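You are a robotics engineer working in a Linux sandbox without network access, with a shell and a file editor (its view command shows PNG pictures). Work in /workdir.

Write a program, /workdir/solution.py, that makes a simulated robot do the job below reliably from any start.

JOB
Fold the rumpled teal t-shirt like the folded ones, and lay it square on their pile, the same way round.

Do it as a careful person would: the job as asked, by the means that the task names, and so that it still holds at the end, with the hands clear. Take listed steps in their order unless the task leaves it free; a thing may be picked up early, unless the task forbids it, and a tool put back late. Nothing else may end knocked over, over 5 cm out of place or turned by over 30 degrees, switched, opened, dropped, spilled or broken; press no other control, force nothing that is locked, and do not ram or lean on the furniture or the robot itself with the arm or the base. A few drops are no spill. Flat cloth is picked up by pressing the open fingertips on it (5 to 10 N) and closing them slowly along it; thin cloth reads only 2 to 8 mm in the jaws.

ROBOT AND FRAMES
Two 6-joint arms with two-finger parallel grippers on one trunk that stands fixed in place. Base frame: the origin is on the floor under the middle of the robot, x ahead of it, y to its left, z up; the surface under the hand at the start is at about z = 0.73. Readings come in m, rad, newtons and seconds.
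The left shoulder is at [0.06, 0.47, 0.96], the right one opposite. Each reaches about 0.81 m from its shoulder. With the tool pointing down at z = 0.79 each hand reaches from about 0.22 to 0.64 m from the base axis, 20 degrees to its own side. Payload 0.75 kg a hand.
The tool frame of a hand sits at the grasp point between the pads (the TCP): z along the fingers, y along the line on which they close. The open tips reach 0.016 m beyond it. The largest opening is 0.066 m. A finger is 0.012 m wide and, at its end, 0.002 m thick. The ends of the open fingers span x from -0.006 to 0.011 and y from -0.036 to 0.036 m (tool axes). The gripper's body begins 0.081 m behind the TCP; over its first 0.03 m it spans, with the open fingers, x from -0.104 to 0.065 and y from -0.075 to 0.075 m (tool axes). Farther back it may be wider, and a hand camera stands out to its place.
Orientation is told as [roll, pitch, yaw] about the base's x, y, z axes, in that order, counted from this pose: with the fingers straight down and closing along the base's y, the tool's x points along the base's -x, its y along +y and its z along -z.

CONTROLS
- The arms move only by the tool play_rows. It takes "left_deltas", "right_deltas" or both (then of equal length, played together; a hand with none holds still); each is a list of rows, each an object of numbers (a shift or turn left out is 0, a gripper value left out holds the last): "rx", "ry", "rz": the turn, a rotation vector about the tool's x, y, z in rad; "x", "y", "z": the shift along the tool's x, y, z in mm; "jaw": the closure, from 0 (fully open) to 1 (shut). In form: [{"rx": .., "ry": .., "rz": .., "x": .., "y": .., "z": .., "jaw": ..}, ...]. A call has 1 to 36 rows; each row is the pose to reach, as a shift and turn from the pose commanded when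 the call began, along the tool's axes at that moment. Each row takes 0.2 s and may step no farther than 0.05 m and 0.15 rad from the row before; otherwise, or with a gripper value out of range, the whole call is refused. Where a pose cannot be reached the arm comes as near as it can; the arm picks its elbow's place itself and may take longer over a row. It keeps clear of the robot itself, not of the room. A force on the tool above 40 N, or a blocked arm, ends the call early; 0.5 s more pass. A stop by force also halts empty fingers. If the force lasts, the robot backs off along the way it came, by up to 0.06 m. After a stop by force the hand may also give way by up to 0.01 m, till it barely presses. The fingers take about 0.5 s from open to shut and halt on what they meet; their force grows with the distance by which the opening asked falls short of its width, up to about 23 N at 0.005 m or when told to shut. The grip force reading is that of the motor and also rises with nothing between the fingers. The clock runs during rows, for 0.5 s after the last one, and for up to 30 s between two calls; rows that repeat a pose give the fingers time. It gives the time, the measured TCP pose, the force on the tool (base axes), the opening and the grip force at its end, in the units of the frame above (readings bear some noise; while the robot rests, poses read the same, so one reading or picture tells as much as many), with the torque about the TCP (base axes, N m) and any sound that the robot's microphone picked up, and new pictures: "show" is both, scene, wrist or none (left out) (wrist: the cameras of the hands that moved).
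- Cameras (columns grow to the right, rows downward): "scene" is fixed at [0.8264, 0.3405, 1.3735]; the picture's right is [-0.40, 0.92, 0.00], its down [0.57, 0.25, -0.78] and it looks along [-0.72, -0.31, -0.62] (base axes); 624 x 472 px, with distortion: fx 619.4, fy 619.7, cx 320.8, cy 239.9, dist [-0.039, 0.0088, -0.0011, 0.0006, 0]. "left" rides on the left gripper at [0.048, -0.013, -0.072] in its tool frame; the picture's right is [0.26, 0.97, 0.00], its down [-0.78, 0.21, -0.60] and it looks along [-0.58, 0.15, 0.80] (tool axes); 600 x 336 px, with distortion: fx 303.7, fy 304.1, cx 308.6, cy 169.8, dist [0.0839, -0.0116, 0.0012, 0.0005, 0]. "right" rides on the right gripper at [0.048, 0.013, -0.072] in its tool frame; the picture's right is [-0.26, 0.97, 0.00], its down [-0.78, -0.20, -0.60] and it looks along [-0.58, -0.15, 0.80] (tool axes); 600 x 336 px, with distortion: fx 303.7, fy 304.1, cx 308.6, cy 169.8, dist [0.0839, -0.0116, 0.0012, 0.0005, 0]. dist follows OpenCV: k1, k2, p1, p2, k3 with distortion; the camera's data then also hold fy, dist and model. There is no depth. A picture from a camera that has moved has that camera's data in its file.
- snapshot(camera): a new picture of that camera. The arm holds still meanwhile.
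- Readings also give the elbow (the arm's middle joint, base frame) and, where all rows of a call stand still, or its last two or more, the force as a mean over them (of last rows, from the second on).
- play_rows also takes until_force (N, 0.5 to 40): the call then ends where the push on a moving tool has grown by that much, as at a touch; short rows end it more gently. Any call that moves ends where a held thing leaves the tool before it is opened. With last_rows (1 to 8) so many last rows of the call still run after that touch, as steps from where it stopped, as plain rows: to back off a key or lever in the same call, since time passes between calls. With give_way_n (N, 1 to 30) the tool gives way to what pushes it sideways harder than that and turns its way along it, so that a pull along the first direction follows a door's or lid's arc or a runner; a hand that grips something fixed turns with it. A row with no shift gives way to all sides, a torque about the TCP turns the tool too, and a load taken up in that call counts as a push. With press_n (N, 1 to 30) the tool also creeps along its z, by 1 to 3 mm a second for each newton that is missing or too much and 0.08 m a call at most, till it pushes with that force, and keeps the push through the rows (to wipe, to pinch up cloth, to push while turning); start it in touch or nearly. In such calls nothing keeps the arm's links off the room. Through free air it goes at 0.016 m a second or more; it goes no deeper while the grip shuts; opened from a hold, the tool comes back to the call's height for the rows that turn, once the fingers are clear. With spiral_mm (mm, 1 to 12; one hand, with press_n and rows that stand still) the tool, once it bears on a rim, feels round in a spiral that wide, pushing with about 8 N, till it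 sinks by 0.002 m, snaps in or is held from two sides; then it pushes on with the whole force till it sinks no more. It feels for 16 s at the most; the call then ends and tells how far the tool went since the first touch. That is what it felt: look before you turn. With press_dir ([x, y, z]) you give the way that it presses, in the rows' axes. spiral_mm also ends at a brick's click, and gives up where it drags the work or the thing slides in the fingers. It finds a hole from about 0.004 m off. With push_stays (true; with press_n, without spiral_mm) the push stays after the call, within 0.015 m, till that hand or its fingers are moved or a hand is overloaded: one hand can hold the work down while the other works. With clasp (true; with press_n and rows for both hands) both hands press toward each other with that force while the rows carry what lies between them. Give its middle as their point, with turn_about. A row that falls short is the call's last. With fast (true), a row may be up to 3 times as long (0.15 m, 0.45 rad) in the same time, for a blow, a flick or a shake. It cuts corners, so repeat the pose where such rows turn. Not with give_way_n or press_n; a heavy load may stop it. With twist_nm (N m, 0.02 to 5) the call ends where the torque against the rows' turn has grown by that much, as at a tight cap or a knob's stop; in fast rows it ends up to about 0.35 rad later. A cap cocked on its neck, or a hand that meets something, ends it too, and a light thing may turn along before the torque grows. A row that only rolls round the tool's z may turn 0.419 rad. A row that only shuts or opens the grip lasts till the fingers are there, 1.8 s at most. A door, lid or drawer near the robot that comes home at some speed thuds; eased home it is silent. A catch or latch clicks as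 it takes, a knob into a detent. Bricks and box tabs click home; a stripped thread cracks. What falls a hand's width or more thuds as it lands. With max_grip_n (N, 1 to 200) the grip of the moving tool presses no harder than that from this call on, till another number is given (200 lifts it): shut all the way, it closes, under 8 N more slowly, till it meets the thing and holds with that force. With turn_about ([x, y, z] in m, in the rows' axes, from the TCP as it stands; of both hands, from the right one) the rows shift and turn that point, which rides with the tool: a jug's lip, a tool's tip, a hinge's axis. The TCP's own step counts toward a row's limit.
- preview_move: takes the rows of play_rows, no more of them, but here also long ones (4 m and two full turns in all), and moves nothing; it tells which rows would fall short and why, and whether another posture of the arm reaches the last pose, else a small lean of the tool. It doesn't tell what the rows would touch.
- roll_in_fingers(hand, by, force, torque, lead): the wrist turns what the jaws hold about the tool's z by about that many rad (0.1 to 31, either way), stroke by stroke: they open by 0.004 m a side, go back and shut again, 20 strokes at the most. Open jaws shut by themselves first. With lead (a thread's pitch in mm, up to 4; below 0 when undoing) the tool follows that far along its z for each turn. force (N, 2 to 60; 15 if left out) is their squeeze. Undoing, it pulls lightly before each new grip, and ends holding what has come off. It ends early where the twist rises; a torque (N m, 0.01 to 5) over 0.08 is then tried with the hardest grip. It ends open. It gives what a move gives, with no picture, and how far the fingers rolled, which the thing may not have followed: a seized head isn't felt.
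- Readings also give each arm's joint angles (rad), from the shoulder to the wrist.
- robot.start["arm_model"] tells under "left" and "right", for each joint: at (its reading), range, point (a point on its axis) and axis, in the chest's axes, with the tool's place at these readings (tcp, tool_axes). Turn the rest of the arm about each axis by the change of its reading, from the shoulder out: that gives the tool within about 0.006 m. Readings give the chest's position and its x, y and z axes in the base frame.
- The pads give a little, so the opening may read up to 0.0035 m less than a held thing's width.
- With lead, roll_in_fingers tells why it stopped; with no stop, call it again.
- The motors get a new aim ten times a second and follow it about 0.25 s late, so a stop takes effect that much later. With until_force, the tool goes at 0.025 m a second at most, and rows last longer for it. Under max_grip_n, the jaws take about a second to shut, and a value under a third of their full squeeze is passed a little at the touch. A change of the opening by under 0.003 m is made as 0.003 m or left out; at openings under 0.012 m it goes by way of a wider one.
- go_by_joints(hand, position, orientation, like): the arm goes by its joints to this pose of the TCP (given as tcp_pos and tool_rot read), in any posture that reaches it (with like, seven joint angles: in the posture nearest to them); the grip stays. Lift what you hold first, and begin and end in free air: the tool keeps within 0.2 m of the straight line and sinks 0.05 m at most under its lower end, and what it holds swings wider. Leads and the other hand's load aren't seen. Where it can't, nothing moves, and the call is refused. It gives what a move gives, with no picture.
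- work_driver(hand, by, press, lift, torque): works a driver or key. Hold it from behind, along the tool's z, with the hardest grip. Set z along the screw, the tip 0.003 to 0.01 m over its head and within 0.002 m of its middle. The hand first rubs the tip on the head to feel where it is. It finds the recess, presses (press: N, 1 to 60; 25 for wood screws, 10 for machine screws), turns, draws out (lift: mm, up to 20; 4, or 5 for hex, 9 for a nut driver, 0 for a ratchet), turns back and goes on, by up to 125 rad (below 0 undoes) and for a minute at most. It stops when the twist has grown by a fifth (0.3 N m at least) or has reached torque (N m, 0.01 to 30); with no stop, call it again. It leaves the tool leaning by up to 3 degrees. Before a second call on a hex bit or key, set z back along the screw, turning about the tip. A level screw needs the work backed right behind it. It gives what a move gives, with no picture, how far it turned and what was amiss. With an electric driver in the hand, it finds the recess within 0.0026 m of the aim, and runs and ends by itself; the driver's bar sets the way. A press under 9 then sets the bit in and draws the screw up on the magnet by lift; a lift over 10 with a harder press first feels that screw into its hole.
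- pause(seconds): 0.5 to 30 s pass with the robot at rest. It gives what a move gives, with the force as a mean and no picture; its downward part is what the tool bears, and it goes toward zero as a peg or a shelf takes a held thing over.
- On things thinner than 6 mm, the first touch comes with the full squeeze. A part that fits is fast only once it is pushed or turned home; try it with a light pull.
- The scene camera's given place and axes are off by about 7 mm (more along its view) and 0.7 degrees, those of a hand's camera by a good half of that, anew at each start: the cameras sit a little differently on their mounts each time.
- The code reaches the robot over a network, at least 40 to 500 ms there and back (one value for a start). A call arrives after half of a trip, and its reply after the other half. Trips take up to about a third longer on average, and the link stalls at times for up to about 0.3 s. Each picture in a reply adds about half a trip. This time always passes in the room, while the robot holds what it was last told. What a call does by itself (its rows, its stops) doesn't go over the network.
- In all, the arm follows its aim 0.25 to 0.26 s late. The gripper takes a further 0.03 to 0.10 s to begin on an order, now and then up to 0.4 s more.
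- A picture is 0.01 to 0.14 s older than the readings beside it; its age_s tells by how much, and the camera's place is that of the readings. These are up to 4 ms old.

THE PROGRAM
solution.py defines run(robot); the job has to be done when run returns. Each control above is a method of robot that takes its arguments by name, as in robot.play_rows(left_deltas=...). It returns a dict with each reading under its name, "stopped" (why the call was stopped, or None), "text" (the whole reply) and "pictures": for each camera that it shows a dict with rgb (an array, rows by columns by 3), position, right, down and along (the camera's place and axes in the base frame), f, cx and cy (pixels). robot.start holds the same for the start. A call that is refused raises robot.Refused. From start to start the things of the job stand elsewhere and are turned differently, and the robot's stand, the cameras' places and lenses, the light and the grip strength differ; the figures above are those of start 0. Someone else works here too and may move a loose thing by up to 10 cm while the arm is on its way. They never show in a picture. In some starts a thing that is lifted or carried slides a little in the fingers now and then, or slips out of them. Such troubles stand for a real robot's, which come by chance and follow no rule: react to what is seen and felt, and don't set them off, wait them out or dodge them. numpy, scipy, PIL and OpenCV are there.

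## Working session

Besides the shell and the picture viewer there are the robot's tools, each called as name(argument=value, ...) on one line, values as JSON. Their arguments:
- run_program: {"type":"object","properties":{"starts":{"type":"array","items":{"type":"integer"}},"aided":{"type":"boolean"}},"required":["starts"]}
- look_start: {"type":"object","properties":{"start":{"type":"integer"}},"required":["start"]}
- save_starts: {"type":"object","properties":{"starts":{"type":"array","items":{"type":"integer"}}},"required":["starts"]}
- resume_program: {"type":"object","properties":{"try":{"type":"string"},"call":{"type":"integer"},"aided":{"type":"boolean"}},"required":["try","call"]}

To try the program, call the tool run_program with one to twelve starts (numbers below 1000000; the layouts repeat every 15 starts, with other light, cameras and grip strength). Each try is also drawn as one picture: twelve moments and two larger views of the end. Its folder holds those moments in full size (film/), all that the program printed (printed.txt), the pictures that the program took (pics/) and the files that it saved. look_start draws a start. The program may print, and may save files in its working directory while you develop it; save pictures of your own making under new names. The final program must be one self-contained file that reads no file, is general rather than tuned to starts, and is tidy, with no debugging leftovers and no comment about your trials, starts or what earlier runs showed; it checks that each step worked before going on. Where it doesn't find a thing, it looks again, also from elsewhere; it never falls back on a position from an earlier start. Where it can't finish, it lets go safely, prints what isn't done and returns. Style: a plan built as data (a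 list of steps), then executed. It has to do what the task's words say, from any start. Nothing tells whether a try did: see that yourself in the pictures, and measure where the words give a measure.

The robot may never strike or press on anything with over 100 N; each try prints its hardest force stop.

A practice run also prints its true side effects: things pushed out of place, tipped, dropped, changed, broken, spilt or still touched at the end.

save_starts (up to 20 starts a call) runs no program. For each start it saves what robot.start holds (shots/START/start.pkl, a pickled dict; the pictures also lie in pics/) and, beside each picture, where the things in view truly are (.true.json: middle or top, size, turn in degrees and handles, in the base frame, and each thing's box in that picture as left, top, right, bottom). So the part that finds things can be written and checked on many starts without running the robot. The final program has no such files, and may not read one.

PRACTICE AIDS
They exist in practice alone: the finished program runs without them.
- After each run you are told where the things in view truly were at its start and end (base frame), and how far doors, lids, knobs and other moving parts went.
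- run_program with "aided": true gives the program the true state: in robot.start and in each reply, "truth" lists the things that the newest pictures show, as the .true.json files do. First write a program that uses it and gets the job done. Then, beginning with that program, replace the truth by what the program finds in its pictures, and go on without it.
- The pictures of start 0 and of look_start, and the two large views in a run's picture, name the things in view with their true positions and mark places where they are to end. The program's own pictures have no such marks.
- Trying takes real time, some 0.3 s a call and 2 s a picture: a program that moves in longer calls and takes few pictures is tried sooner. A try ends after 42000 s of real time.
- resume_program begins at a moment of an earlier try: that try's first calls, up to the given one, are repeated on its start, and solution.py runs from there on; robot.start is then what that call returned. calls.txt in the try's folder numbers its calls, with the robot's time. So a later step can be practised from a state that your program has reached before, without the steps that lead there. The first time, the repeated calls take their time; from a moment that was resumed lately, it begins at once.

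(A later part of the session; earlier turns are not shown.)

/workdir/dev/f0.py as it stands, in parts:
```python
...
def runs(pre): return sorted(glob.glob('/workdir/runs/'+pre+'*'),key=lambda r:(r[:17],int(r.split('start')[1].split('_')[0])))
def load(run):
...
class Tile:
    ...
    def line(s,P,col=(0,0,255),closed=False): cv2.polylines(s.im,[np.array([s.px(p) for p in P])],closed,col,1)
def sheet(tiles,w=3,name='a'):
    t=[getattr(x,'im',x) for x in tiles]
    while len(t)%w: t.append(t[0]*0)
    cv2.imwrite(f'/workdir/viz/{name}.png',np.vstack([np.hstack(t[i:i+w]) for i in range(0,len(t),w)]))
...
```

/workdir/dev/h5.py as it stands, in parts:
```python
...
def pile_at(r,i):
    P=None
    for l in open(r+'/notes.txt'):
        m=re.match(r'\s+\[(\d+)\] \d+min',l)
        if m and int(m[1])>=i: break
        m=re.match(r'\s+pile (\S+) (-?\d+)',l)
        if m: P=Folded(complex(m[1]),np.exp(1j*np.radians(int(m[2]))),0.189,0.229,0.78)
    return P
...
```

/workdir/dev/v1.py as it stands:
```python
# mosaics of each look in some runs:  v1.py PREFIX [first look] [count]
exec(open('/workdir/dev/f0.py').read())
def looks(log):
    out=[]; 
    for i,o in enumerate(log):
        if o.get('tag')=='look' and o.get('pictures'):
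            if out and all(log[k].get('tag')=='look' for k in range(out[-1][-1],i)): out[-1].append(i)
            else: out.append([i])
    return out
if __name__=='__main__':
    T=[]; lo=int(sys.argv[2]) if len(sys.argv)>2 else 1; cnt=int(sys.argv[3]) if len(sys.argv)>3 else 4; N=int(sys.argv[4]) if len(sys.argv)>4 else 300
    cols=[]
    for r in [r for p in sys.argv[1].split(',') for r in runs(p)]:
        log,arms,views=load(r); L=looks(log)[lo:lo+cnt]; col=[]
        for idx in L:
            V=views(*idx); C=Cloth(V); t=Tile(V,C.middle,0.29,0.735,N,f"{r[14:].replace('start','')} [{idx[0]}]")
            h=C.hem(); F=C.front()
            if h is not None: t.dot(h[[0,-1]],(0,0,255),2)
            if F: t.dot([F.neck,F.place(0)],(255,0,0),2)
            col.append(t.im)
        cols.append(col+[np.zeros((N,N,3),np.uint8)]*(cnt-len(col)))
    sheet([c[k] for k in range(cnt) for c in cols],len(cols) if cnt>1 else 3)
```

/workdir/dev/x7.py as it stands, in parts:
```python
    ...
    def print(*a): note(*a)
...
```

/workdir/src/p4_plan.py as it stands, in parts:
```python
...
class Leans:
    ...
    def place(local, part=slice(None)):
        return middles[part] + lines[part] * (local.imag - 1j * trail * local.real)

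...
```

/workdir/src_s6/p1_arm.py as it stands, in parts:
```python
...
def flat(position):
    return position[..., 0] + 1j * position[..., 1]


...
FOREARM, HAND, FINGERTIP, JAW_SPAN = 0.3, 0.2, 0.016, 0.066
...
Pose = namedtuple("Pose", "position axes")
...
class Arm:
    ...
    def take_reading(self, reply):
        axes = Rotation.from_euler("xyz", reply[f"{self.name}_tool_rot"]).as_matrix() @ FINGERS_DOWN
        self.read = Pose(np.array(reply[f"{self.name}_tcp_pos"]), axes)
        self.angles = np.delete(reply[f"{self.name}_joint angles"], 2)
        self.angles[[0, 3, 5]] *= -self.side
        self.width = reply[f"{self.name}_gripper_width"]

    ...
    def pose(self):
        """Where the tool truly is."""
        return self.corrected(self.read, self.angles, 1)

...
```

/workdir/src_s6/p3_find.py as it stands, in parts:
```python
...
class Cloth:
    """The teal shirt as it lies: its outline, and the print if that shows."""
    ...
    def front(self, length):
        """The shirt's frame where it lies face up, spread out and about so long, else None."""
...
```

View /workdir/viz/a.png

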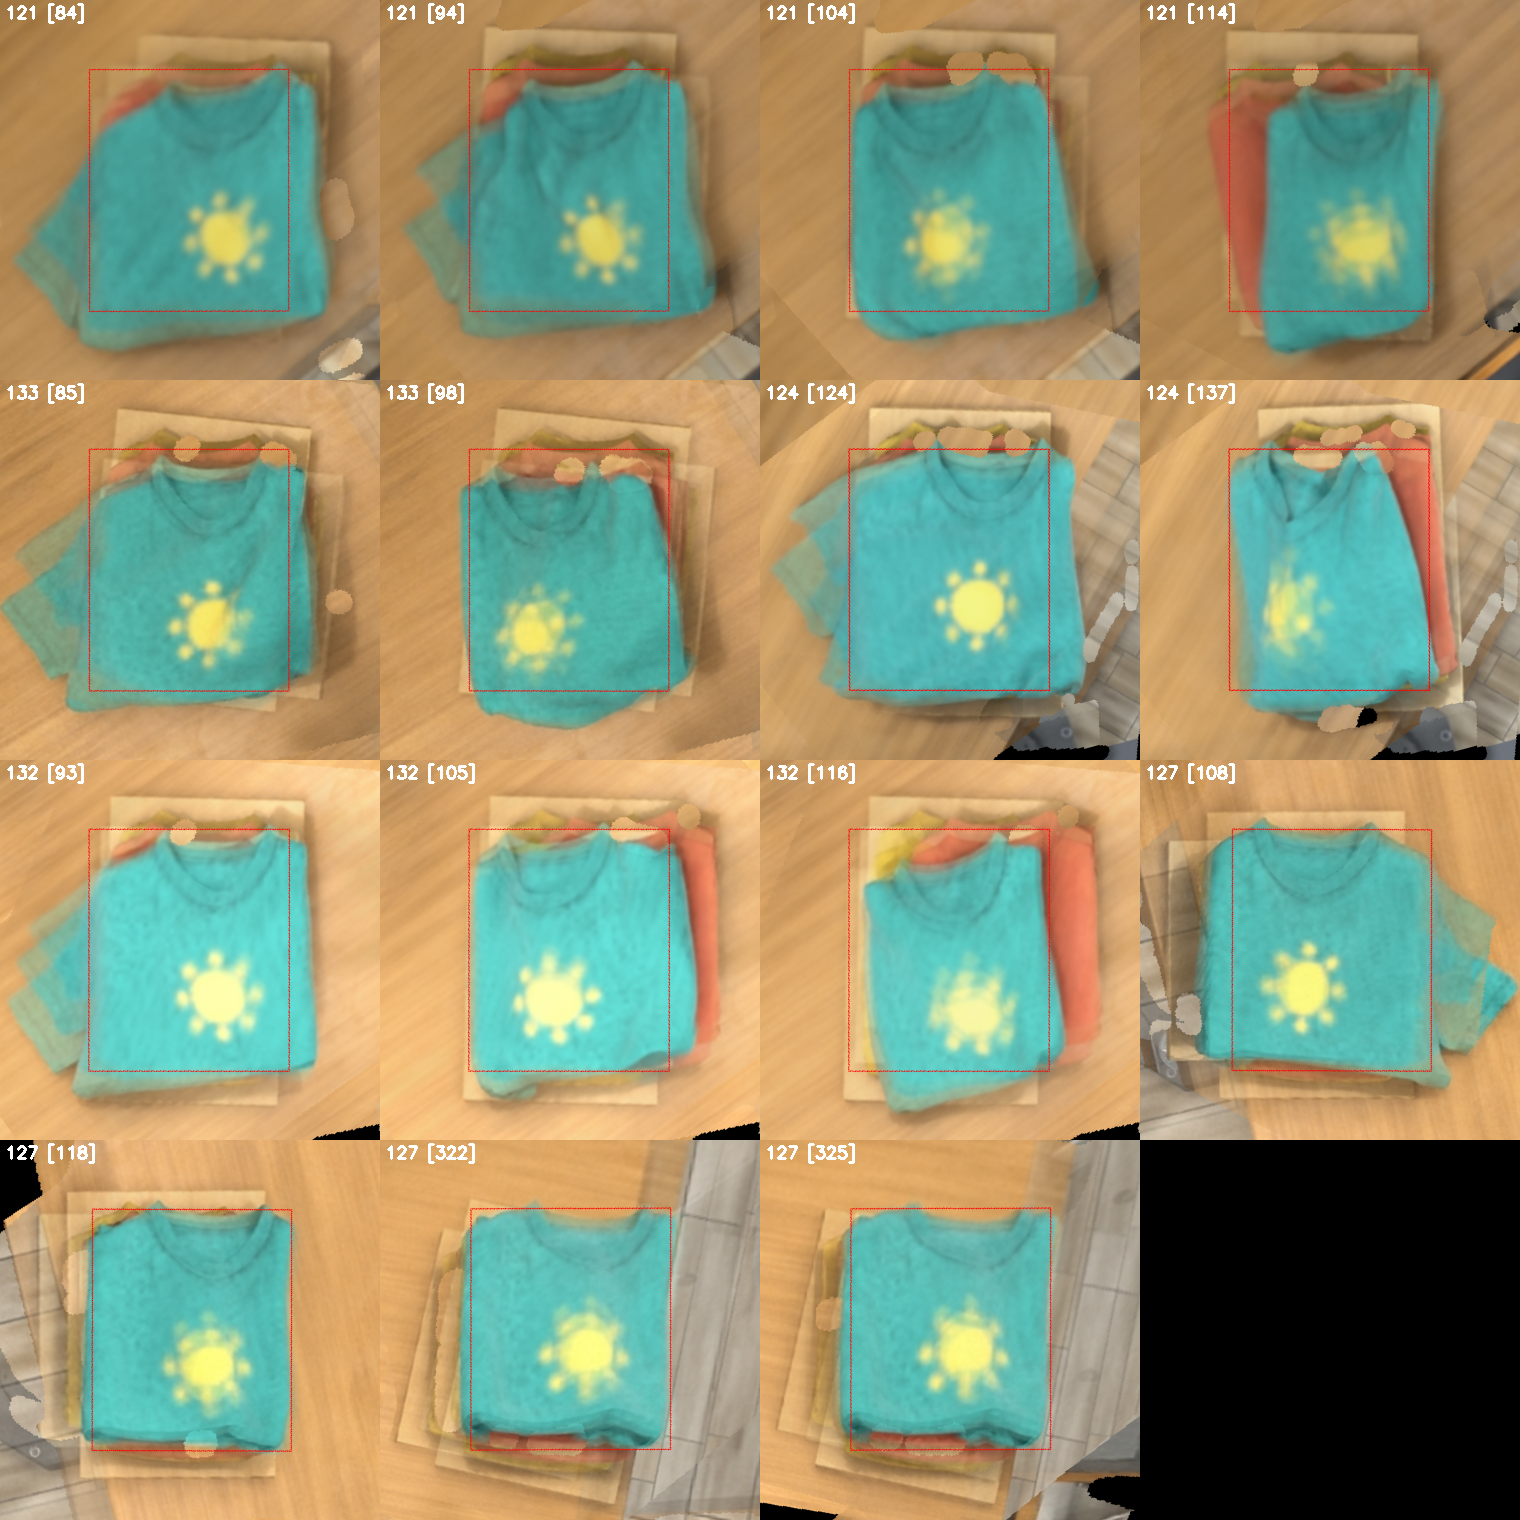

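```bash
cd /workdir; cat > dev/h6.py <<'E'
# tool tips in the pile's frame during a step: RUN:first-last
exec(open('/workdir/dev/h5.py').read().split("if __name__")[0])
for spec in sys.argv[1].split(','):
    r,ks=spec.split(':'); r=runs(r)[0]; log,arms,views=load(r); a,b=map(int,ks.split('-')); P=pile_at(r,a+1); print(r[-12:])
    for i in range(a,b+1):
        o=log[i]; s=f"[{i}] {o['tag']:6s}"
        for arm in arms:
            if arm.name+'_tcp_pos' not in o: continue
            arm.take_reading(o); p=arm.pose(); tip=p.position+FINGERTIP*p.axes[:,2]; g=Pose(*o['goal'][arm.name]); gt=g.position+FINGERTIP*g.axes[:,2]
            l=lambda q:(flat(q)-P.middle)/P.collar*1000; F=np.array(o[arm.name+'_ft_force']); f=flat(F)/P.collar; d=flat(p.axes[:,2])/P.collar; y=p.axes[2,1]
            s+=f" | {arm.name[0]} goal {l(gt).real:4.0f},{l(gt).imag:4.0f},{gt[2]*1000:4.0f} at {l(tip).real:4.0f},{l(tip).imag:4.0f},{tip[2]*1000:4.0f} lean {d.real:5.2f},{d.imag:5.2f} lev {y:5.2f} F {f.real:3.0f},{f.imag:3.0f},{F[2]:3.0f} w {arm.width*1000:4.1f}"
        print(s,o.get('stopped') or '')
E
python dev/h6.py 036_start121:86-91,036_start121:96-101,036_start133:87-95,036_start124:126-134,036_start132:95-102,036_start127:110-115,030_start115:68-75,030_start110:99-105
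```

```text
Traceback (most recent call last):
  File "/workdir/dev/h6.py", line 2, in <module>
    exec(open('/workdir/dev/h5.py').read().split("if __name__")[0])
    ~~~~^^^^^^^^^^^^^^^^^^^^^^^^^^^^^^^^^^^^^^^^^^^^^^^^^^^^^^^^^^^
  File "<string>", line 2
    exec(open('/workdir/dev/v1.py').read().split("
                                                 ^
SyntaxError: unterminated string literal (detected at line 2)
```

```bash
cd /workdir; sed -i 's/^exec(open(.\/workdir\/dev\/h5.py.).read().split("if __name__")\[0\])/exec(open("\/workdir\/dev\/h5.py").read().split("\\nif __name__")[0])/' dev/h6.py; python dev/h6.py 036_start121:87-91,036_start121:97-101,036_start133:88-95,036_start124:127-134,036_start132:96-102,036_start127:111-115,030_start115:69-75,030_start110:100-105
```

```text
036_start121
[87] tuck   | l goal -116,  58, 778 at -116,  58, 776 lean  0.46,-0.01 lev -0.00 F  -2,  0,  4 w  0.0 | r goal   44,  48, 776 at   45,  52, 782 lean -0.15, 0.05 lev  0.04 F   3,  5, 16 w  4.6 
[88] tuck   | l goal -118,  59, 774 at -117,  58, 772 lean  0.46,-0.01 lev -0.01 F  -3,  1,  2 w  0.0 | r goal   44,  48, 776 at   44,  52, 782 lean -0.15, 0.05 lev  0.05 F   3,  3, 15 w  4.6 
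[89] tuck   | l goal -121,  60, 770 at -120,  61, 767 lean  0.46,-0.01 lev  0.00 F  -4,  1,  2 w  0.0 | r goal   44,  48, 776 at   44,  53, 782 lean -0.15, 0.05 lev  0.05 F   2,  2, 14 w  4.6 
[90]        | l goal -121,  60, 910 at -128,  63, 877 lean  0.42, 0.01 lev  0.01 F  -1,  1, -7 w 30.0 | r goal   44,  48, 916 at   41,  43, 889 lean -0.17,-0.01 lev -0.01 F   0,  1, -6 w 29.6 
[91] look   | l goal -409, 272,1188 at -414, 278,1170 lean  0.19,-0.67 lev -0.24 F  10,  5,  6 w 30.0 | r goal   44,  48, 916 at   42,  44, 892 lean -0.17,-0.00 lev -0.01 F  -0,  3, -5 w 29.6 
036_start121
[97] tuck   | l goal -107,  60, 778 at -106,  59, 778 lean  0.46,-0.01 lev -0.00 F  -6,  2,  7 w  6.3 | r goal   46,  50, 776 at   46,  55, 782 lean -0.15, 0.05 lev  0.05 F  -1, -7, 12 w  4.8 
[98] tuck   | l goal -107, -62, 933 at -114, -56, 906 lean  0.45,-0.35 lev -0.37 F  -9,  5, -4 w  5.5 | r goal   51, -63, 933 at   44, -64, 910 lean -0.16,-0.42 lev -0.42 F   5, 16, -2 w  4.4 
[99] tuck   | l goal -106,  78, 805 at -108,  75, 795 lean  0.46,-0.38 lev -0.39 F   9, -2, -0 w  5.5 | r goal   52,  77, 805 at   49,  72, 802 lean -0.16, 0.01 lev  0.01 F  -6,-16,  3 w  4.4 
[100] tuck   | l goal -105,  93, 945 at -115,  92, 913 lean  0.43,-0.37 lev -0.39 F  -2, -0, -8 w 30.4 | r goal   53,  92, 945 at   49,  83, 914 lean -0.17,-0.01 lev -0.01 F  -1,  0, -6 w 30.4 
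[101] look   | l goal -409, 272,1188 at -414, 278,1170 lean  0.19,-0.67 lev -0.25 F  11,  4,  7 w 30.4 | r goal   53,  92, 945 at   50,  83, 917 lean -0.17,-0.01 lev -0.01 F   1,  2, -4 w 30.4 
036_start133
[88] tuck   | l goal -102,  58, 816 at -103,  58, 819 lean  0.31,-0.01 lev  0.01 F   4, -2,  4 w 54.4 | r goal   51,  59, 815 at   52,  58, 814 lean -0.15, 0.02 lev  0.02 F   2,  3,  4 w 54.0 
[89] tuck   | l goal -107,  60, 773 at -103,  56, 781 lean  0.33,-0.01 lev  0.01 F  10, -7, 12 w  3.6 | r goal   49,  53, 772 at   52,  57, 782 lean -0.14, 0.04 lev  0.04 F  -3,-10, 12 w  4.7 
[90] tuck   | l goal -110,  62, 769 at -104,  56, 780 lean  0.34,-0.01 lev  0.02 F -12,  6, 10 w  4.2 | r goal   49,  53, 772 at   52,  58, 782 lean -0.14, 0.04 lev  0.04 F  -2, -6, 12 w  4.7 
[91] tuck   | l goal -105, -63, 929 at -106, -56, 922 lean  0.33,-0.61 lev  0.67 F -18, 10, -2 w  4.0 | r goal   57, -61, 929 at   53, -58, 905 lean -0.15,-0.43 lev -0.42 F   8, 19, -2 w  4.2 
[92] tuck   | l goal -106,  77, 801 at -108,  78, 787 lean  0.33,-0.25 lev  0.28 F  16, -7,  0 w  4.0 | r goal   56,  79, 801 at   51,  78, 797 lean -0.15, 0.15 lev  0.15 F  -8,-14,  2 w  4.1 
[93] tuck   | l goal -106,  92, 941 at -112,  94, 910 lean  0.31,-0.24 lev  0.27 F  -1, -1, -6 w 30.0 | r goal   56,  94, 941 at   51,  86, 907 lean -0.17, 0.13 lev  0.13 F   0, -1, -6 w 30.1 
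[94] look   | l goal -376, 294,1184 at -380, 299,1169 lean  0.10,-0.67 lev -0.31 F  10,  2,  5 w 30.0 | r goal   56,  94, 941 at   51,  86, 912 lean -0.17, 0.14 lev  0.14 F   3,  6, -4 w 30.1 
[95] look   | l goal -386, 294,1188 at -390, 299,1174 lean  0.10,-0.68 lev -0.24 F  11,  3,  5 w 30.0 | r goal   56,  94, 941 at   51,  86, 913 lean -0.17, 0.14 lev  0.14 F   3,  6, -3 w 30.1 
036_start124
[127] tuck   | l goal  -98,  58, 818 at  -97,  58, 820 lean  0.01,-0.01 lev  0.01 F   4, -4,  4 w 54.9 | r goal   67,  58, 819 at   69,  57, 817 lean -0.14, 0.02 lev  0.02 F   2,  2,  4 w 54.1 
[128] tuck   | l goal -102,  63, 775 at  -96,  60, 783 lean  0.03,-0.02 lev  0.02 F   7, -5, 12 w  3.4 | r goal   64,  52, 776 at   67,  56, 783 lean -0.14, 0.03 lev  0.03 F   5,  5, 13 w  3.6 
[129] tuck   | l goal -103,  65, 771 at  -97,  66, 778 lean  0.02,-0.02 lev  0.02 F   5, -2, 11 w  4.4 | r goal   63,  50, 772 at   61,  60, 783 lean -0.14, 0.05 lev  0.05 F  -6, -8, 11 w  3.1 
[130] tuck   | l goal -103,  65, 771 at  -99,  68, 771 lean  0.02,-0.01 lev  0.01 F   1,  2,  6 w  4.4 | r goal   61,  48, 768 at   64,  55, 783 lean -0.13, 0.04 lev  0.04 F  -1, -3, 17 w  4.1 
[131] tuck   | l goal -102, -62, 933 at -102, -56, 919 lean  0.00,-0.67 lev  0.67 F   3, -2,  2 w  4.4 | r goal   72, -62, 933 at   68, -61, 911 lean -0.15,-0.43 lev -0.43 F  10, 16, -1 w  3.7 
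[132] tuck   | l goal -102,  78, 805 at -106,  81, 783 lean -0.01,-0.42 lev  0.42 F  14,-12, -4 w  4.4 | r goal   72,  78, 805 at   67,  76, 800 lean -0.15, 0.15 lev  0.15 F -10,-13,  2 w  3.7 
[133] tuck   | l goal -102,  93, 945 at -109,  95, 917 lean -0.02,-0.41 lev  0.41 F  -3,  1, -8 w 30.4 | r goal   72,  93, 945 at   69,  91, 926 lean -0.16, 0.14 lev  0.14 F  -3, -5, -4 w 29.8 
[134] look   | l goal -212, 374,1188 at -212, 378,1176 lean -0.11,-0.68 lev -0.22 F  10, -1,  5 w 30.4 | r goal   72,  93, 945 at   70,  91, 929 lean -0.16, 0.15 lev  0.15 F  -1, -2, -3 w 29.8 
036_start132
[96] tuck   | l goal -100,  56, 817 at -102,  58, 825 lean  0.46,-0.01 lev -0.01 F   4, -3,  5 w 53.8 | r goal   60,  56, 815 at   61,  56, 814 lean -0.15, 0.03 lev  0.03 F   3,  3,  4 w 54.0 
[97] tuck   | l goal -106,  59, 774 at -102,  53, 780 lean  0.47,-0.01 lev -0.01 F   4, -4, 10 w  6.8 | r goal   58,  50, 772 at   61,  56, 783 lean -0.14, 0.05 lev  0.05 F   2, -2, 15 w  3.6 
[98] tuck   | l goal -106,  59, 774 at -104,  55, 779 lean  0.46,-0.01 lev -0.01 F -19, 10,  9 w  3.6 | r goal   57,  48, 768 at   58,  59, 783 lean -0.14, 0.07 lev  0.07 F   3,  4, 15 w  5.2 
[99] tuck   | l goal -104, -64, 929 at -107, -62, 901 lean  0.40,-0.68 lev -0.73 F  20, -9, -1 w  3.4 | r goal   65, -64, 929 at   60, -63, 904 lean -0.15,-0.43 lev -0.42 F   7, 17, -1 w  4.9 
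[100] tuck   | l goal -104,  76, 801 at -105,  76, 783 lean  0.46,-0.37 lev -0.39 F  14, -4, -2 w  3.2 | r goal   65,  76, 801 at   61,  73, 797 lean -0.16, 0.16 lev  0.16 F  -8,-14,  2 w  4.8 
[101] tuck   | l goal -104,  91, 941 at -110,  93, 907 lean  0.44,-0.36 lev -0.39 F  -3,  1, -7 w 30.3 | r goal   65,  91, 941 at   61,  88, 911 lean -0.17, 0.14 lev  0.14 F   0,  0, -5 w 29.8 
[102] look   | l goal -417, 291,1188 at -421, 296,1171 lean  0.15,-0.68 lev -0.25 F   9,  4,  6 w 30.3 | r goal   65,  91, 941 at   61,  87, 914 lean -0.17, 0.15 lev  0.14 F  10, 20,  2 w 29.8 
036_start127
[111] tuck   | l goal   74, -55, 776 at   68, -51, 788 lean -0.59, 0.01 lev -0.00 F   9,  2,  9 w  4.8 | r goal  -89, -48, 772 at  -89, -51, 782 lean  0.15,-0.01 lev  0.01 F   0, -0, 13 w  6.5 
[112] tuck   | l goal   73,  64, 929 at   75,  65, 900 lean -0.56, 0.48 lev -0.60 F -20, -0, -4 w  4.4 | r goal  -93,  66, 929 at  -87,  63, 913 lean  0.15, 0.46 lev -0.46 F  -0,-19, -2 w  5.1 
[113] tuck   | l goal   72, -76, 801 at   72, -72, 796 lean -0.58, 0.22 lev -0.25 F -12, -2,  2 w  4.4 | r goal  -94, -74, 801 at  -91, -70, 797 lean  0.15, 0.02 lev -0.02 F   5, 18,  3 w  5.1 
[114] tuck   | l goal   72, -91, 941 at   77, -88, 903 lean -0.54, 0.23 lev -0.26 F   3,  2, -6 w 30.6 | r goal  -94, -89, 941 at  -93, -75, 907 lean  0.15, 0.05 lev -0.06 F   0,  2, -6 w 29.9 
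[115] look   | l goal  484, -88,1188 at  485, -92,1178 lean -0.39, 0.57 lev -0.23 F  -7, -5,  7 w 30.6 | r goal  -94, -89, 941 at  -93, -75, 910 lean  0.15, 0.05 lev -0.05 F  -1, -0, -4 w 29.9 
030_start115
[69] tuck   | l goal  -99,  57, 924 at -105,  59, 917 lean  0.14,-0.00 lev  0.00 F -19, 12, -4 w 54.5 | r goal   60,  56, 924 at   56,  48, 920 lean -0.15, 0.01 lev  0.00 F  -6,-16, -3 w 54.0 
[70] tuck   | l goal  -99,  57, 819 at -102,  57, 817 lean  0.16,-0.01 lev  0.01 F   5, -2,  5 w 54.5 | r goal   60,  56, 819 at   58,  54, 820 lean -0.15, 0.02 lev  0.02 F   2,  5,  4 w 54.0 
[71] tuck   | l goal -105,  61, 776 at -102,  60, 782 lean  0.17,-0.01 lev  0.01 F   7, -4, 15 w  4.3 | r goal   57,  50, 776 at   60,  57, 783 lean -0.14, 0.05 lev  0.05 F  -1, -2, 10 w  4.6 
[72] tuck   | l goal -105, -63, 933 at -107, -60, 900 lean  0.18,-0.64 lev  0.65 F  22,-13, -2 w  4.1 | r goal   63, -64, 933 at   59, -64, 912 lean -0.15,-0.43 lev -0.43 F   7, 17, -2 w  4.4 
[73] tuck   | l goal -104,  77, 805 at -102,  76, 805 lean  0.16,-0.16 lev  0.16 F   2, -2,  3 w  3.8 | r goal   64,  76, 805 at   63,  71, 799 lean -0.15,-0.00 lev -0.00 F  -8,-17,  2 w  4.4 
[74] tuck   | l goal -103,  92, 945 at -108,  94, 913 lean  0.12,-0.13 lev  0.13 F  -0, -0, -6 w 29.9 | r goal   64,  91, 945 at   61,  79, 913 lean -0.16,-0.02 lev -0.03 F  -0, -3, -6 w 30.4 
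[75] look   | l goal -328, 321,1188 at -328, 326,1178 lean  0.07,-0.68 lev -0.23 F  11,  3,  6 w 29.9 | r goal   64,  91, 945 at   61,  79, 917 lean -0.16,-0.02 lev -0.02 F   2,  4, -4 w 30.4 
030_start110
[100] tuck   | l goal  -94,  57, 817 at  -96,  58, 819 lean  0.45, 0.00 lev -0.00 F   5, -2,  3 w 54.0 | r goal   62,  58, 815 at   63,  56, 813 lean -0.15, 0.02 lev  0.02 F   1,  2,  4 w 53.6 
[101] tuck   | l goal -100,  58, 774 at  -91,  65, 787 lean  0.47, 0.01 lev -0.00 F  -0,  3, 11 w  8.1 | r goal   60,  52, 772 at   60,  60, 783 lean -0.15, 0.05 lev  0.05 F   4,  8, 15 w  8.1 
[102] tuck   | l goal  -98, -63, 929 at -101, -59, 896 lean  0.50,-0.53 lev -0.60 F  -3,  2, -2 w  4.3 | r goal   67, -62, 929 at   62, -59, 911 lean -0.15,-0.44 lev -0.43 F   4, 15, -1 w  4.9 
[103] tuck   | l goal  -99,  77, 801 at  -99,  72, 802 lean  0.47,-0.37 lev -0.39 F   4, -1,  4 w  4.3 | r goal   66,  78, 801 at   62,  76, 789 lean -0.16,-0.02 lev -0.02 F   5, 14,  4 w  5.1 
[104] tuck   | l goal  -99,  92, 941 at -105,  90, 905 lean  0.43,-0.36 lev -0.38 F  -2, -0, -6 w 30.3 | r goal   66,  93, 941 at   66,  90, 917 lean -0.17,-0.03 lev -0.03 F   0, -2, -5 w 30.2 
[105] look   | l goal -449, 256,1188 at -452, 258,1176 lean  0.23,-0.64 lev -0.24 F   8,  4,  5 w 30.3 | r goal   66,  93, 941 at   65,  90, 921 lean -0.17,-0.02 lev -0.02 F   1, -1, -5 w 30.2 
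```

```bash
cd /workdir; cat > dev/h7.py <<'E'
# per slide: where the fingertip ended
exec(open('/workdir/dev/h5.py').read().split("\nif __name__")[0])
for r in [r for p in sys.argv[1].split(',') for r in runs(p)]:
    log,arms,views=load(r); print(r[-12:]); lines=open(r+'/notes.txt').read().split('\n'); P=None; n=0
    for k,l in enumerate(lines):
        m=re.match(r'\s+pile (\S+) (-?\d+)',l)
        if m: P=(complex(m[1]),int(m[2]))
        m=re.match(r'\s+\[(\d+)\] slide (.)(.)(\d+) sh\d+ (\S+) (\S+) -> (\S+) (-?\d+)',l)
        if not m: continue
        n+=1
        if n>int(sys.argv[2]): break
        i=int(m[1]); arm=arms[m[3]=='r']; j=i
        while j<len(log)-1 and not log[j].get('pictures'): j+=1
        m2=re.match(r'\s+pile (\S+) (-?\d+)',lines[k+1]); s=f'[{i}] {m[2]}{m[3]}{m[4]} {complex(m[5]):.2f} {complex(m[6]):.2f}'
        if m2: s+=f' moved {abs(complex(m2[1])-P[0]):.3f}/{abs(complex(m[7])-P[0]):.3f} turn {int(m2[2])-P[1]}/{int(m[8])-P[1]}'
        for q in range(i+2,j-1):
            o=log[q]
            if arm.name+'_tcp_pos' not in o: continue
            arm.take_reading(o); p=arm.pose(); g=Pose(*o['goal'][arm.name]); F=np.array(o[arm.name+'_ft_force'])
            ends=p.position+np.array([(-0.006,0,FINGERTIP),(0.011,0,FINGERTIP)])@p.axes.T; e=ends[ends[:,2].argmin()]
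            s+=f" | z{e[2]*1000:.0f} e{abs(flat(p.position-g.position))*1000:.0f} F{abs(flat(F)):.0f},{F[2]:.0f}"+(' STOP '+o['stopped'][:30] if o.get('stopped') else '')
        s+=f' tilt {np.degrees(np.arccos(-p.axes[2,2])):.0f}'
        print(s)
E
python dev/h7.py 036_start121,036_start133,036_start132,036_start124,036_start127 24; python dev/h7.py 036_start122 8
```

```text
036_start121
[54] Dr1 -0.10+0.09j 0.02+0.17j moved 0.120/0.134 turn -28/-21 | z738 e0 F8,13 | z738 e9 F18,15 tilt 21
[62] Dl2 -0.10+0.09j 0.03+0.10j moved 0.063/0.071 turn -9/-15 | z737 e4 F22,6 | z739 e2 F24,4 | z736 e26 F11,12 | z862 e6 F17,1 tilt 32
[132] Pl2 -0.10+0.12j -0.02-0.18j moved 0.109/0.111 turn 23/17 | z732 e3 F18,6 | z732 e2 F18,5 | z728 e24 F25,10 | z868 e2 F14,2 tilt 32
[142] Pr1 -0.10+0.12j 0.03-0.13j moved 0.076/0.109 turn 24/7 | z730 e5 F18,6 | z730 e21 F20,13 tilt 17
[150] Dr1 -0.10+0.09j 0.01+0.05j moved 0.021/0.021 turn -6/-10 | z739 e1 F2,6 | z738 e9 F14,18 tilt 22
[158] Pr1 0.10+0.12j 0.02-0.08j moved 0.032/0.049 turn -8/-15 | z730 e5 F16,6 | z729 e29 F18,10 tilt 21
036_start133
[55] Dr1 -0.07+0.09j 0.02+0.12j moved 0.084/0.101 turn -18/-19 | z738 e3 F10,11 | z738 e9 F16,14 tilt 21
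[63] Dl2 -0.10+0.09j 0.11+0.10j moved 0.097/0.092 turn -20/-33 | z738 e5 F14,6 | z738 e2 F17,4 | z737 e18 F18,15 | z868 e4 F13,1 tilt 33
[115] Pl2 -0.10+0.12j -0.03-0.14j moved 0.082/0.070 turn 19/13 | z732 e3 F19,4 | z731 e1 F19,4 | z729 e24 F23,11 | z872 e2 F14,2 tilt 28
[125] Pr1 -0.06+0.12j -0.04-0.11j moved 0.059/0.058 turn 13/9 | z730 e5 F19,6 | z730 e21 F22,15 tilt 20
[133] Dr1 -0.10+0.09j -0.03+0.00j moved 0.013/0.016 turn 4/-1 | z738 e1 F3,4 | z738 e13 F14,14 tilt 21
036_start132
[55] Dr1 -0.03+0.09j 0.07+0.16j moved 0.146/0.151 turn -15/-16 | z738 e1 F4,9 | z738 e9 F15,13 tilt 22
[63] Dr1 -0.07+0.09j -0.04+0.15j moved 0.138/0.141 turn -9/-7 | z739 e1 F2,4 | z738 e14 F19,15 tilt 26
[71] Dl2 -0.10+0.09j 0.04+0.07j moved 0.055/0.051 turn -9/-14 | z740 e5 F18,4 | z739 e2 F21,4 | z737 e18 F20,14 | z865 e2 F15,1 tilt 34
[132] Pl2 -0.10+0.12j -0.03-0.13j moved 0.066/0.013 turn 16/13 | z733 e4 F18,5 | z729 e2 F21,5 | z729 e25 F20,9 | z874 e1 F11,3 tilt 35
[142] Pr2 -0.00+0.12j 0.04-0.16j moved 0.118/0.086 turn -8/-10 | z729 e5 F19,2 | z729 e33 F23,14 tilt 28
[233] Pr1 -0.10+0.12j -0.00-0.17j moved 0.100/0.065 turn 29/15 | z730 e1 F8,10 | z730 e22 F23,19 tilt 19
[241] Dr1 -0.10+0.09j -0.04+0.05j | z748 e5 F5,3 STOP stopped in row 2 (right hand): tilt 27
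036_start124
[67] Dr1 -0.10+0.09j -0.07+0.16j moved 0.143/0.155 turn -14/-12 | z741 e2 F18,6 | z740 e22 F14,16 tilt 24
[75] Dr1 -0.10+0.09j -0.07+0.16j moved 0.146/0.157 turn -12/-11 | z741 e1 F10,8 | z740 e21 F12,16 tilt 23
[83] Dr1 -0.10+0.09j -0.05+0.17j moved 0.135/0.153 turn -20/-15 | z740 e1 F3,7 | z739 e16 F16,16 tilt 22
[91] Dl1 -0.10+0.09j -0.01+0.08j moved 0.057/0.067 turn -15/-9 | z740 e6 F17,4 | z739 e2 F20,4 | z738 e22 F18,12 | z882 e4 F9,3 tilt 25
[153] Dl1 0.03+0.09j 0.02+0.17j moved 0.142/0.168 turn 16/1 | z739 e4 F23,5 | z739 e1 F25,3 | z738 e27 F17,14 tilt 31
[162] Pl3 -0.10+0.12j 0.08-0.17j moved 0.057/0.137 turn 11/8 | z730 e1 F12,9 | z731 e100 F15,-0 STOP stopped in row 16 (left hand): | z898 e2 F8,4 tilt 26
[171] Pr2 -0.10+0.12j 0.08-0.17j moved 0.075/0.145 turn 12/12 | z730 e3 F8,6 | z731 e79 F0,1 STOP stopped in row 20 (right hand) tilt 34
[179] Pr2 -0.04+0.12j 0.04-0.18j moved 0.142/0.159 turn -14/4 | z731 e1 F13,9 | z731 e31 F23,18 tilt 27
[187] Pr1 -0.10+0.12j -0.03-0.14j moved 0.076/0.087 turn 17/23 | z731 e1 F7,9 | z732 e28 F14,8 tilt 23
[195] Pr1 -0.10+0.12j 0.06-0.13j moved 0.068/0.133 turn 9/14 | z732 e1 F14,8 | z733 e64 F14,6 STOP stopped in row 16 (right hand) tilt 24
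[203] Pr1 -0.11+0.12j 0.04-0.07j moved 0.032/0.070 turn 6/6 | z733 e1 F15,8 | z733 e38 F15,0 STOP stopped in row 13 (right hand) tilt 23
[211] Pr1 -0.11+0.12j 0.02-0.04j moved 0.020/0.031 turn 4/5 | z733 e1 F17,9 | z733 e6 F27,16 tilt 22
036_start127
[63] Dr2 0.00+0.09j -0.02+0.17j moved 0.158/0.166 turn 1/1 | z740 e2 F24,4 | z737 e28 F17,13 tilt 34
[71] Dr2 0.10+0.09j -0.05+0.17j moved 0.113/0.132 turn 33/25 | z739 e1 F22,4 | z736 e27 F16,13 tilt 37
[79] Dr1 0.10+0.09j -0.07+0.16j moved 0.105/0.124 turn 28/25 | z738 e0 F17,4 | z737 e24 F17,15 tilt 24
[87] Dr6 0.10+0.09j -0.01+0.05j moved 0.028/0.043 turn 11/7 | z737 e2 F8,6 | z736 e18 F13,7 tilt 40
[122] Dr7 -0.03+0.09j 0.15-0.01j moved 0.125/0.107 turn -12/-26 | z738 e1 F9,6 | z737 e14 F15,16 tilt 28
[130] Dr24 -0.10+0.09j 0.05+0.04j moved 0.034/0.045 turn -8/-10 | z738 e1 F8,6 | z737 e14 F7,10 tilt 23
[138] Pl121 0.11+0.12j -0.10-0.16j | z785 e12 F4,4 | z904 e5 F1,-6 tilt 22
[149] Pr79 -0.04+0.12j 0.03-0.07j tilt 22
[158] Dr24 -0.07+0.09j -0.10-0.01j moved 0.066/0.064 turn 11/12 | z738 e1 F12,6 | z737 e22 F13,12 tilt 23
[166] Dr61 -0.07+0.09j 0.17-0.01j moved 0.122/0.124 turn -8/-27 | z739 e1 F8,5 | z737 e20 F17,16 | z737 e24 F10,10 tilt 24
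[175] Pl105 0.07+0.12j 0.02-0.18j | z771 e16 F1,4 tilt 22
[186] Dl83 0.10+0.09j -0.17-0.01j moved 0.007/0.111 turn 0/13 | z770 e15 F2,4 | z770 e176 F3,4 | z934 e1 F4,4 tilt 21
[195] Dr36 -0.07+0.09j -0.17-0.01j moved 0.006/0.126 turn 0/12 | z765 e26 F3,4 | z765 e180 F2,5 tilt 21
[203] Dr81 -0.07+0.09j 0.12-0.01j moved 0.088/0.087 turn -14/-26 | z737 e4 F13,10 | z737 e10 F22,14 | z876 e3 F20,1 tilt 22
[213] Pl25 0.07+0.12j -0.08-0.17j moved 0.008/0.131 turn -1/-14 | z730 e3 F7,6 | z707 e178 F3,-1 STOP stopped in row 11 (left hand): tilt 21
[222] Dl9 0.10+0.09j -0.17-0.01j moved 0.131/0.114 turn 22/12 | z738 e1 F9,9 | z738 e11 F18,17 | z888 e5 F6,2 tilt 22
[231] Pl7 0.03+0.12j 0.02-0.18j moved 0.146/0.118 turn -13/-24 | z743 e1 F6,4 | z730 e3 F17,8 | z729 e23 F25,11 | z875 e2 F16,2 tilt 20
[241] Dr1 -0.10+0.09j -0.13+0.12j moved 0.156/0.171 turn 0/-10 | z738 e1 F14,4 | z738 e31 F18,16 tilt 25
[249] Pr1 0.10+0.12j -0.04-0.18j moved 0.111/0.108 turn -31/-29 | z731 e1 F15,4 | z729 e23 F24,10 tilt 21
[257] Pr2 0.03+0.12j 0.04-0.18j moved 0.024/0.120 turn -4/-30 | z730 e1 F11,6 | z730 e153 F9,-1 STOP stopped in row 13 (right hand) tilt 35
[265] Pr2 0.07+0.12j -0.02-0.16j moved 0.109/0.108 turn -23/-27 | z730 e2 F20,4 | z729 e23 F25,11 tilt 27
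[273] Pr1 -0.10+0.12j 0.02-0.18j moved 0.042/0.117 turn 11/8 | z730 e1 F4,4 | z730 e118 F3,2 STOP stopped in row 16 (right hand) tilt 22
[282] Pr1 -0.11+0.12j 0.08-0.13j moved 0.102/0.120 turn 14/-7 | z730 e3 F12,7 | z730 e13 F27,13 tilt 21
[296] Dr1 -0.10+0.09j 0.08+0.06j moved 0.055/0.065 turn -14/-29 | z739 e2 F14,4 | z738 e18 F17,13 tilt 24
036_start122
[55] Dr2 -0.07+0.09j -0.07+0.16j moved 0.149/0.159 turn -5/-7 | z738 e0 F4,6 | z737 e9 F12,15 tilt 33
[63] Dr2 -0.07+0.09j 0.00+0.15j moved 0.118/0.140 turn 2/-16 | z738 e0 F1,5 | z737 e7 F16,16 tilt 30
[91] Dr3 -0.00+0.09j -0.17-0.01j moved 0.151/0.118 turn -177/-351 | z737 e2 F7,13 | z737 e9 F14,14 tilt 38
[99] Dr1 -0.10+0.09j -0.07+0.07j | z756 e12 F9,-1 STOP stopped in row 2 (right hand): tilt 20
[109] Dr1 -0.03+0.09j -0.12+0.06j moved 0.047/0.127 turn 2/-2 | z759 e16 F20,31 | z739 e12 F12,4 tilt 21
[117] Pr2 0.10+0.12j -0.04-0.09j moved 0.082/0.086 turn -10/-18 | z730 e4 F9,7 | z730 e22 F23,9 tilt 30
[125] Dr2 -0.03+0.09j 0.05+0.11j | z760 e16 F8,2 STOP stopped in row 2 (right hand): tilt 30
[135] Dr1 -0.10+0.09j -0.03+0.12j | z761 e16 F9,2 STOP stopped in row 2 (right hand): tilt 18
```

```bash
cd /workdir; python dev/h6.py 036_start121:77-80,036_start133:78-81,036_start124:117-120,036_start132:86-89,036_start127:101-104,030_start115:59-62,030_start110:90-93; cat > dev/h8.py <<'E'
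# halved shirts before the stack with the pinch points
exec(open('/workdir/dev/h5.py').read().split("\nif __name__")[0])
T=[]
for spec in sys.argv[1].split(','):
    r,ks=spec.split(':'); r=runs(r)[0]; log,arms,views=load(r); L={idx[-1]:idx for idx in looks(log)}; i=int(ks)
    V=views(*L[i]); C=Cloth(V,0.74); F=C.front(0.225); t=Tile(V,C.middle,0.27,0.74,500,f'{r[-3:]} [{i}]'); t.line(box(pile_at(r,i)),(0,0,255),True)
    t.line([F.neck,F.place(0)],(255,0,0))
    j=next(j for j in range(i+1,len(log)) if log[j].get('pictures'))+1
    for arm in arms:
        arm.take_reading(log[j]); p=arm.pose(); tip=flat(p.position+FINGERTIP*p.axes[:,2]); t.dot(tip); print(r[-3:],arm.name,np.round((tip-C.emblem)/F.way,3),round(F.length,3))
    T.append(t)
sheet(T,3)
E
python dev/h8.py 036_start121:74,036_start133:75,036_start124:113,036_start132:83,036_start127:97,030_start110:87
```

```text
036_start121
[77] stack  | l goal -323, 261, 727 at -312, 258, 738 lean  0.47,-0.40 lev  0.04 F  -1, -2, 21 w  5.9 | r goal -183, 160, 725 at -187, 169, 737 lean -0.32, 0.35 lev -0.03 F   0, -3, 12 w  6.9 
[78] stack  | l goal  -95, 182,1078 at -107, 185,1075 lean  0.59, 0.34 lev  0.51 F -16,  7, -8 w  5.5 | r goal   77, 181,1078 at   67, 172,1067 lean -0.40, 0.79 lev -0.83 F -12,-12, -4 w  5.9 
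[79] stack  | l goal  -97, -98, 805 at  -99, -98, 811 lean  0.46,-0.51 lev -0.50 F   5, -2,  4 w  5.3 | r goal   75, -99, 805 at   67, -99, 791 lean -0.42, 0.32 lev -0.29 F   3,  6, -0 w  6.1 
[80] stack  | l goal  -97,-113, 945 at -107,-112, 911 lean  0.42,-0.49 lev -0.49 F  -5,  2, -7 w 30.2 | r goal   75,-114, 945 at   71,-121, 920 lean -0.44, 0.31 lev -0.27 F   1,  1, -6 w 30.0 
036_start133
[78] stack  | l goal -281, 241, 727 at -269, 237, 739 lean  0.35,-0.50 lev  0.04 F  -2, -0, 19 w  4.2 | r goal -148, 149, 723 at -152, 158, 734 lean -0.08, 0.17 lev  0.03 F   0, 11, 11 w  4.2 
[79] stack  | l goal  -90, 180,1074 at  -99, 183,1069 lean  0.58, 0.25 lev  0.55 F -13,  8, -8 w  3.4 | r goal   71, 181,1074 at   54, 181,1050 lean -0.12, 0.88 lev  0.76 F  -8, -3, -4 w  3.8 
[80] stack  | l goal  -88,-100, 801 at  -86, -91, 799 lean  0.62,-0.37 lev -0.19 F -13, 12,  4 w  3.4 | r goal   73, -99, 801 at   66, -94, 789 lean -0.15, 0.50 lev  0.42 F   4,  9, -0 w  3.8 
[81] stack  | l goal  -88,-115, 941 at  -94,-110, 903 lean  0.60,-0.36 lev -0.19 F  -1,  1, -7 w 30.4 | r goal   73,-114, 941 at   69,-117, 919 lean -0.15, 0.50 lev  0.41 F   0,  2, -6 w 29.9 
036_start124
[117] stack  | l goal -133, 343, 725 at -121, 338, 737 lean  0.06,-0.46 lev  0.05 F   1, -2, 22 w  4.9 | r goal  -78, 182, 723 at  -76, 189, 734 lean -0.01, 0.19 lev  0.02 F  -0, -4, 11 w  7.7 
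[118] stack  | l goal  -97, 181,1078 at  -99, 186,1073 lean  0.43, 0.28 lev  0.42 F  -9, 16,-10 w  4.1 | r goal   72, 181,1078 at   67, 179,1064 lean -0.08, 0.87 lev  0.85 F  -6, -4, -3 w  7.1 
[119] stack  | l goal  -97, -99, 805 at  -95, -94, 799 lean  0.12,-0.60 lev -0.24 F -16, 20,  3 w  3.9 | r goal   72, -99, 805 at   69, -95, 802 lean -0.12, 0.58 lev  0.58 F   1,  2,  5 w  7.1 
[120] stack  | l goal  -97,-114, 945 at -109, -94, 904 lean  0.09,-0.58 lev -0.24 F   2, -1, -6 w 29.9 | r goal   72,-114, 945 at   68,-116, 924 lean -0.14, 0.57 lev  0.56 F  -0,  1, -7 w 30.1 
036_start132
[86] stack  | l goal -289, 253, 727 at -280, 250, 738 lean  0.39,-0.47 lev  0.03 F  -3, -2, 17 w  6.2 | r goal -189, 122, 723 at -193, 133, 734 lean -0.09, 0.18 lev  0.04 F  -0,  3, 13 w  7.3 
[87] stack  | l goal  -90, 181,1074 at  -98, 186,1074 lean  0.68, 0.43 lev  0.55 F -14,  9, -6 w  5.7 | r goal   74, 181,1074 at   58, 176,1071 lean -0.23, 0.85 lev  0.87 F  -9, -6, -1 w  6.8 
[88] stack  | l goal  -90, -99, 801 at  -89, -90, 803 lean  0.60,-0.46 lev -0.60 F -15, 10,  5 w  5.5 | r goal   74, -99, 801 at   64, -90, 790 lean -0.15, 0.47 lev  0.46 F   1, 10,  4 w  7.2 
[89] stack  | l goal  -90,-114, 941 at  -95,-107, 907 lean  0.58,-0.45 lev -0.59 F  -2,  3, -7 w 30.4 | r goal   74,-114, 941 at   69,-118, 916 lean -0.16, 0.45 lev  0.44 F  -1,  1, -6 w 29.9 
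036_start127
[101] stack  | l goal   69,-183,1074 at   74,-182,1063 lean -0.68,-0.63 lev  0.91 F  18,  0, -5 w  4.8 | r goal  -92,-182,1074 at  -83,-181,1044 lean  0.21,-0.72 lev  0.73 F   1, -7, -0 w  5.8 
[102] stack  | l goal   71,  97, 801 at   72,  93, 796 lean -0.61,-0.13 lev  0.26 F -14,  2,  2 w  4.8 | r goal  -90,  98, 801 at  -84, 104, 792 lean  0.15,-0.27 lev  0.27 F   1,-11, -4 w  5.4 
[103] stack  | l goal   71, 112, 941 at   79, 107, 904 lean -0.57,-0.13 lev  0.25 F  -5,  0, -5 w 29.6 | r goal  -89, 113, 941 at  -87, 120, 930 lean  0.15,-0.26 lev  0.25 F  -0,  0, -8 w 29.6 
[104] look   | l goal  484, -88,1188 at  489, -94,1177 lean -0.39, 0.57 lev -0.23 F  -8, -6,  6 w 29.6 | r goal  -89, 113, 941 at  -88, 119, 932 lean  0.15,-0.26 lev  0.26 F  -0, -2, -6 w 29.6 
030_start115
[59] stack  | l goal -224, 280, 725 at -214, 277, 737 lean  0.28,-0.39 lev  0.04 F   1,  1, 23 w  6.5 | r goal -100, 167, 723 at -103, 175, 735 lean -0.08, 0.18 lev  0.03 F   0,  6, 12 w  6.2 
[60] stack  | l goal  -91, 182,1078 at  -95, 184,1068 lean  0.47, 0.39 lev  0.54 F -13, 11, -8 w  4.7 | r goal   76, 180,1078 at   67, 174,1070 lean -0.18, 0.79 lev  0.75 F -12,-15, -6 w  5.8 
[61] stack  | l goal  -93, -98, 805 at  -94, -93, 798 lean  0.27,-0.61 lev -0.35 F -14, 10,  5 w  4.6 | r goal   74,-100, 805 at   69, -99, 802 lean -0.15, 0.61 lev  0.56 F  -4,  0,  3 w  5.8 
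[62] stack  | l goal  -93,-113, 945 at  -95,-111, 904 lean  0.24,-0.59 lev -0.36 F  -3,  3, -6 w 30.5 | r goal   74,-115, 945 at   68,-121, 927 lean -0.17, 0.59 lev  0.53 F  -1,  1, -7 w 29.8 
030_start110
[90] stack  | l goal -329, 219, 727 at -319, 217, 739 lean  0.45,-0.40 lev  0.03 F   2, -0, 18 w  5.9 | r goal -211, 102, 723 at -214, 111, 735 lean -0.11, 0.15 lev  0.02 F  -0,  0, 14 w  7.0 
[91] stack  | l goal  -93, 181,1074 at  -99, 180,1068 lean  0.67, 0.43 lev  0.56 F -16,  6, -6 w  4.4 | r goal   72, 182,1074 at   64, 177,1067 lean -0.22, 0.76 lev  0.78 F -10,-15, -5 w  6.5 
[92] stack  | l goal  -91, -99, 801 at  -91, -94, 797 lean  0.53,-0.54 lev -0.60 F -18,  6,  5 w  3.9 | r goal   74, -98, 801 at   69, -96, 794 lean -0.15, 0.45 lev  0.44 F   1,  7,  1 w  6.5 
[93] stack  | l goal  -91,-114, 941 at  -97,-111, 901 lean  0.49,-0.54 lev -0.60 F  -3,  0, -6 w 29.9 | r goal   74,-113, 941 at   71,-116, 923 lean -0.16, 0.43 lev  0.43 F  -1,  1, -7 w 30.6 
121 left (-0.057-0.09j) 0.241
121 right (0.096-0.091j) 0.241
133 left (-0.042-0.09j) 0.227
133 right (0.099-0.093j) 0.227
124 left (-0.063-0.086j) 0.238
124 right (0.093-0.09j) 0.238
132 left (-0.048-0.09j) 0.229
132 right (0.098-0.09j) 0.229
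127 left (0.1+0.087j) 0.228
127 right (-0.049+0.091j) 0.228
110 left (-0.048-0.09j) 0.225
110 right (0.101-0.091j) 0.225
```

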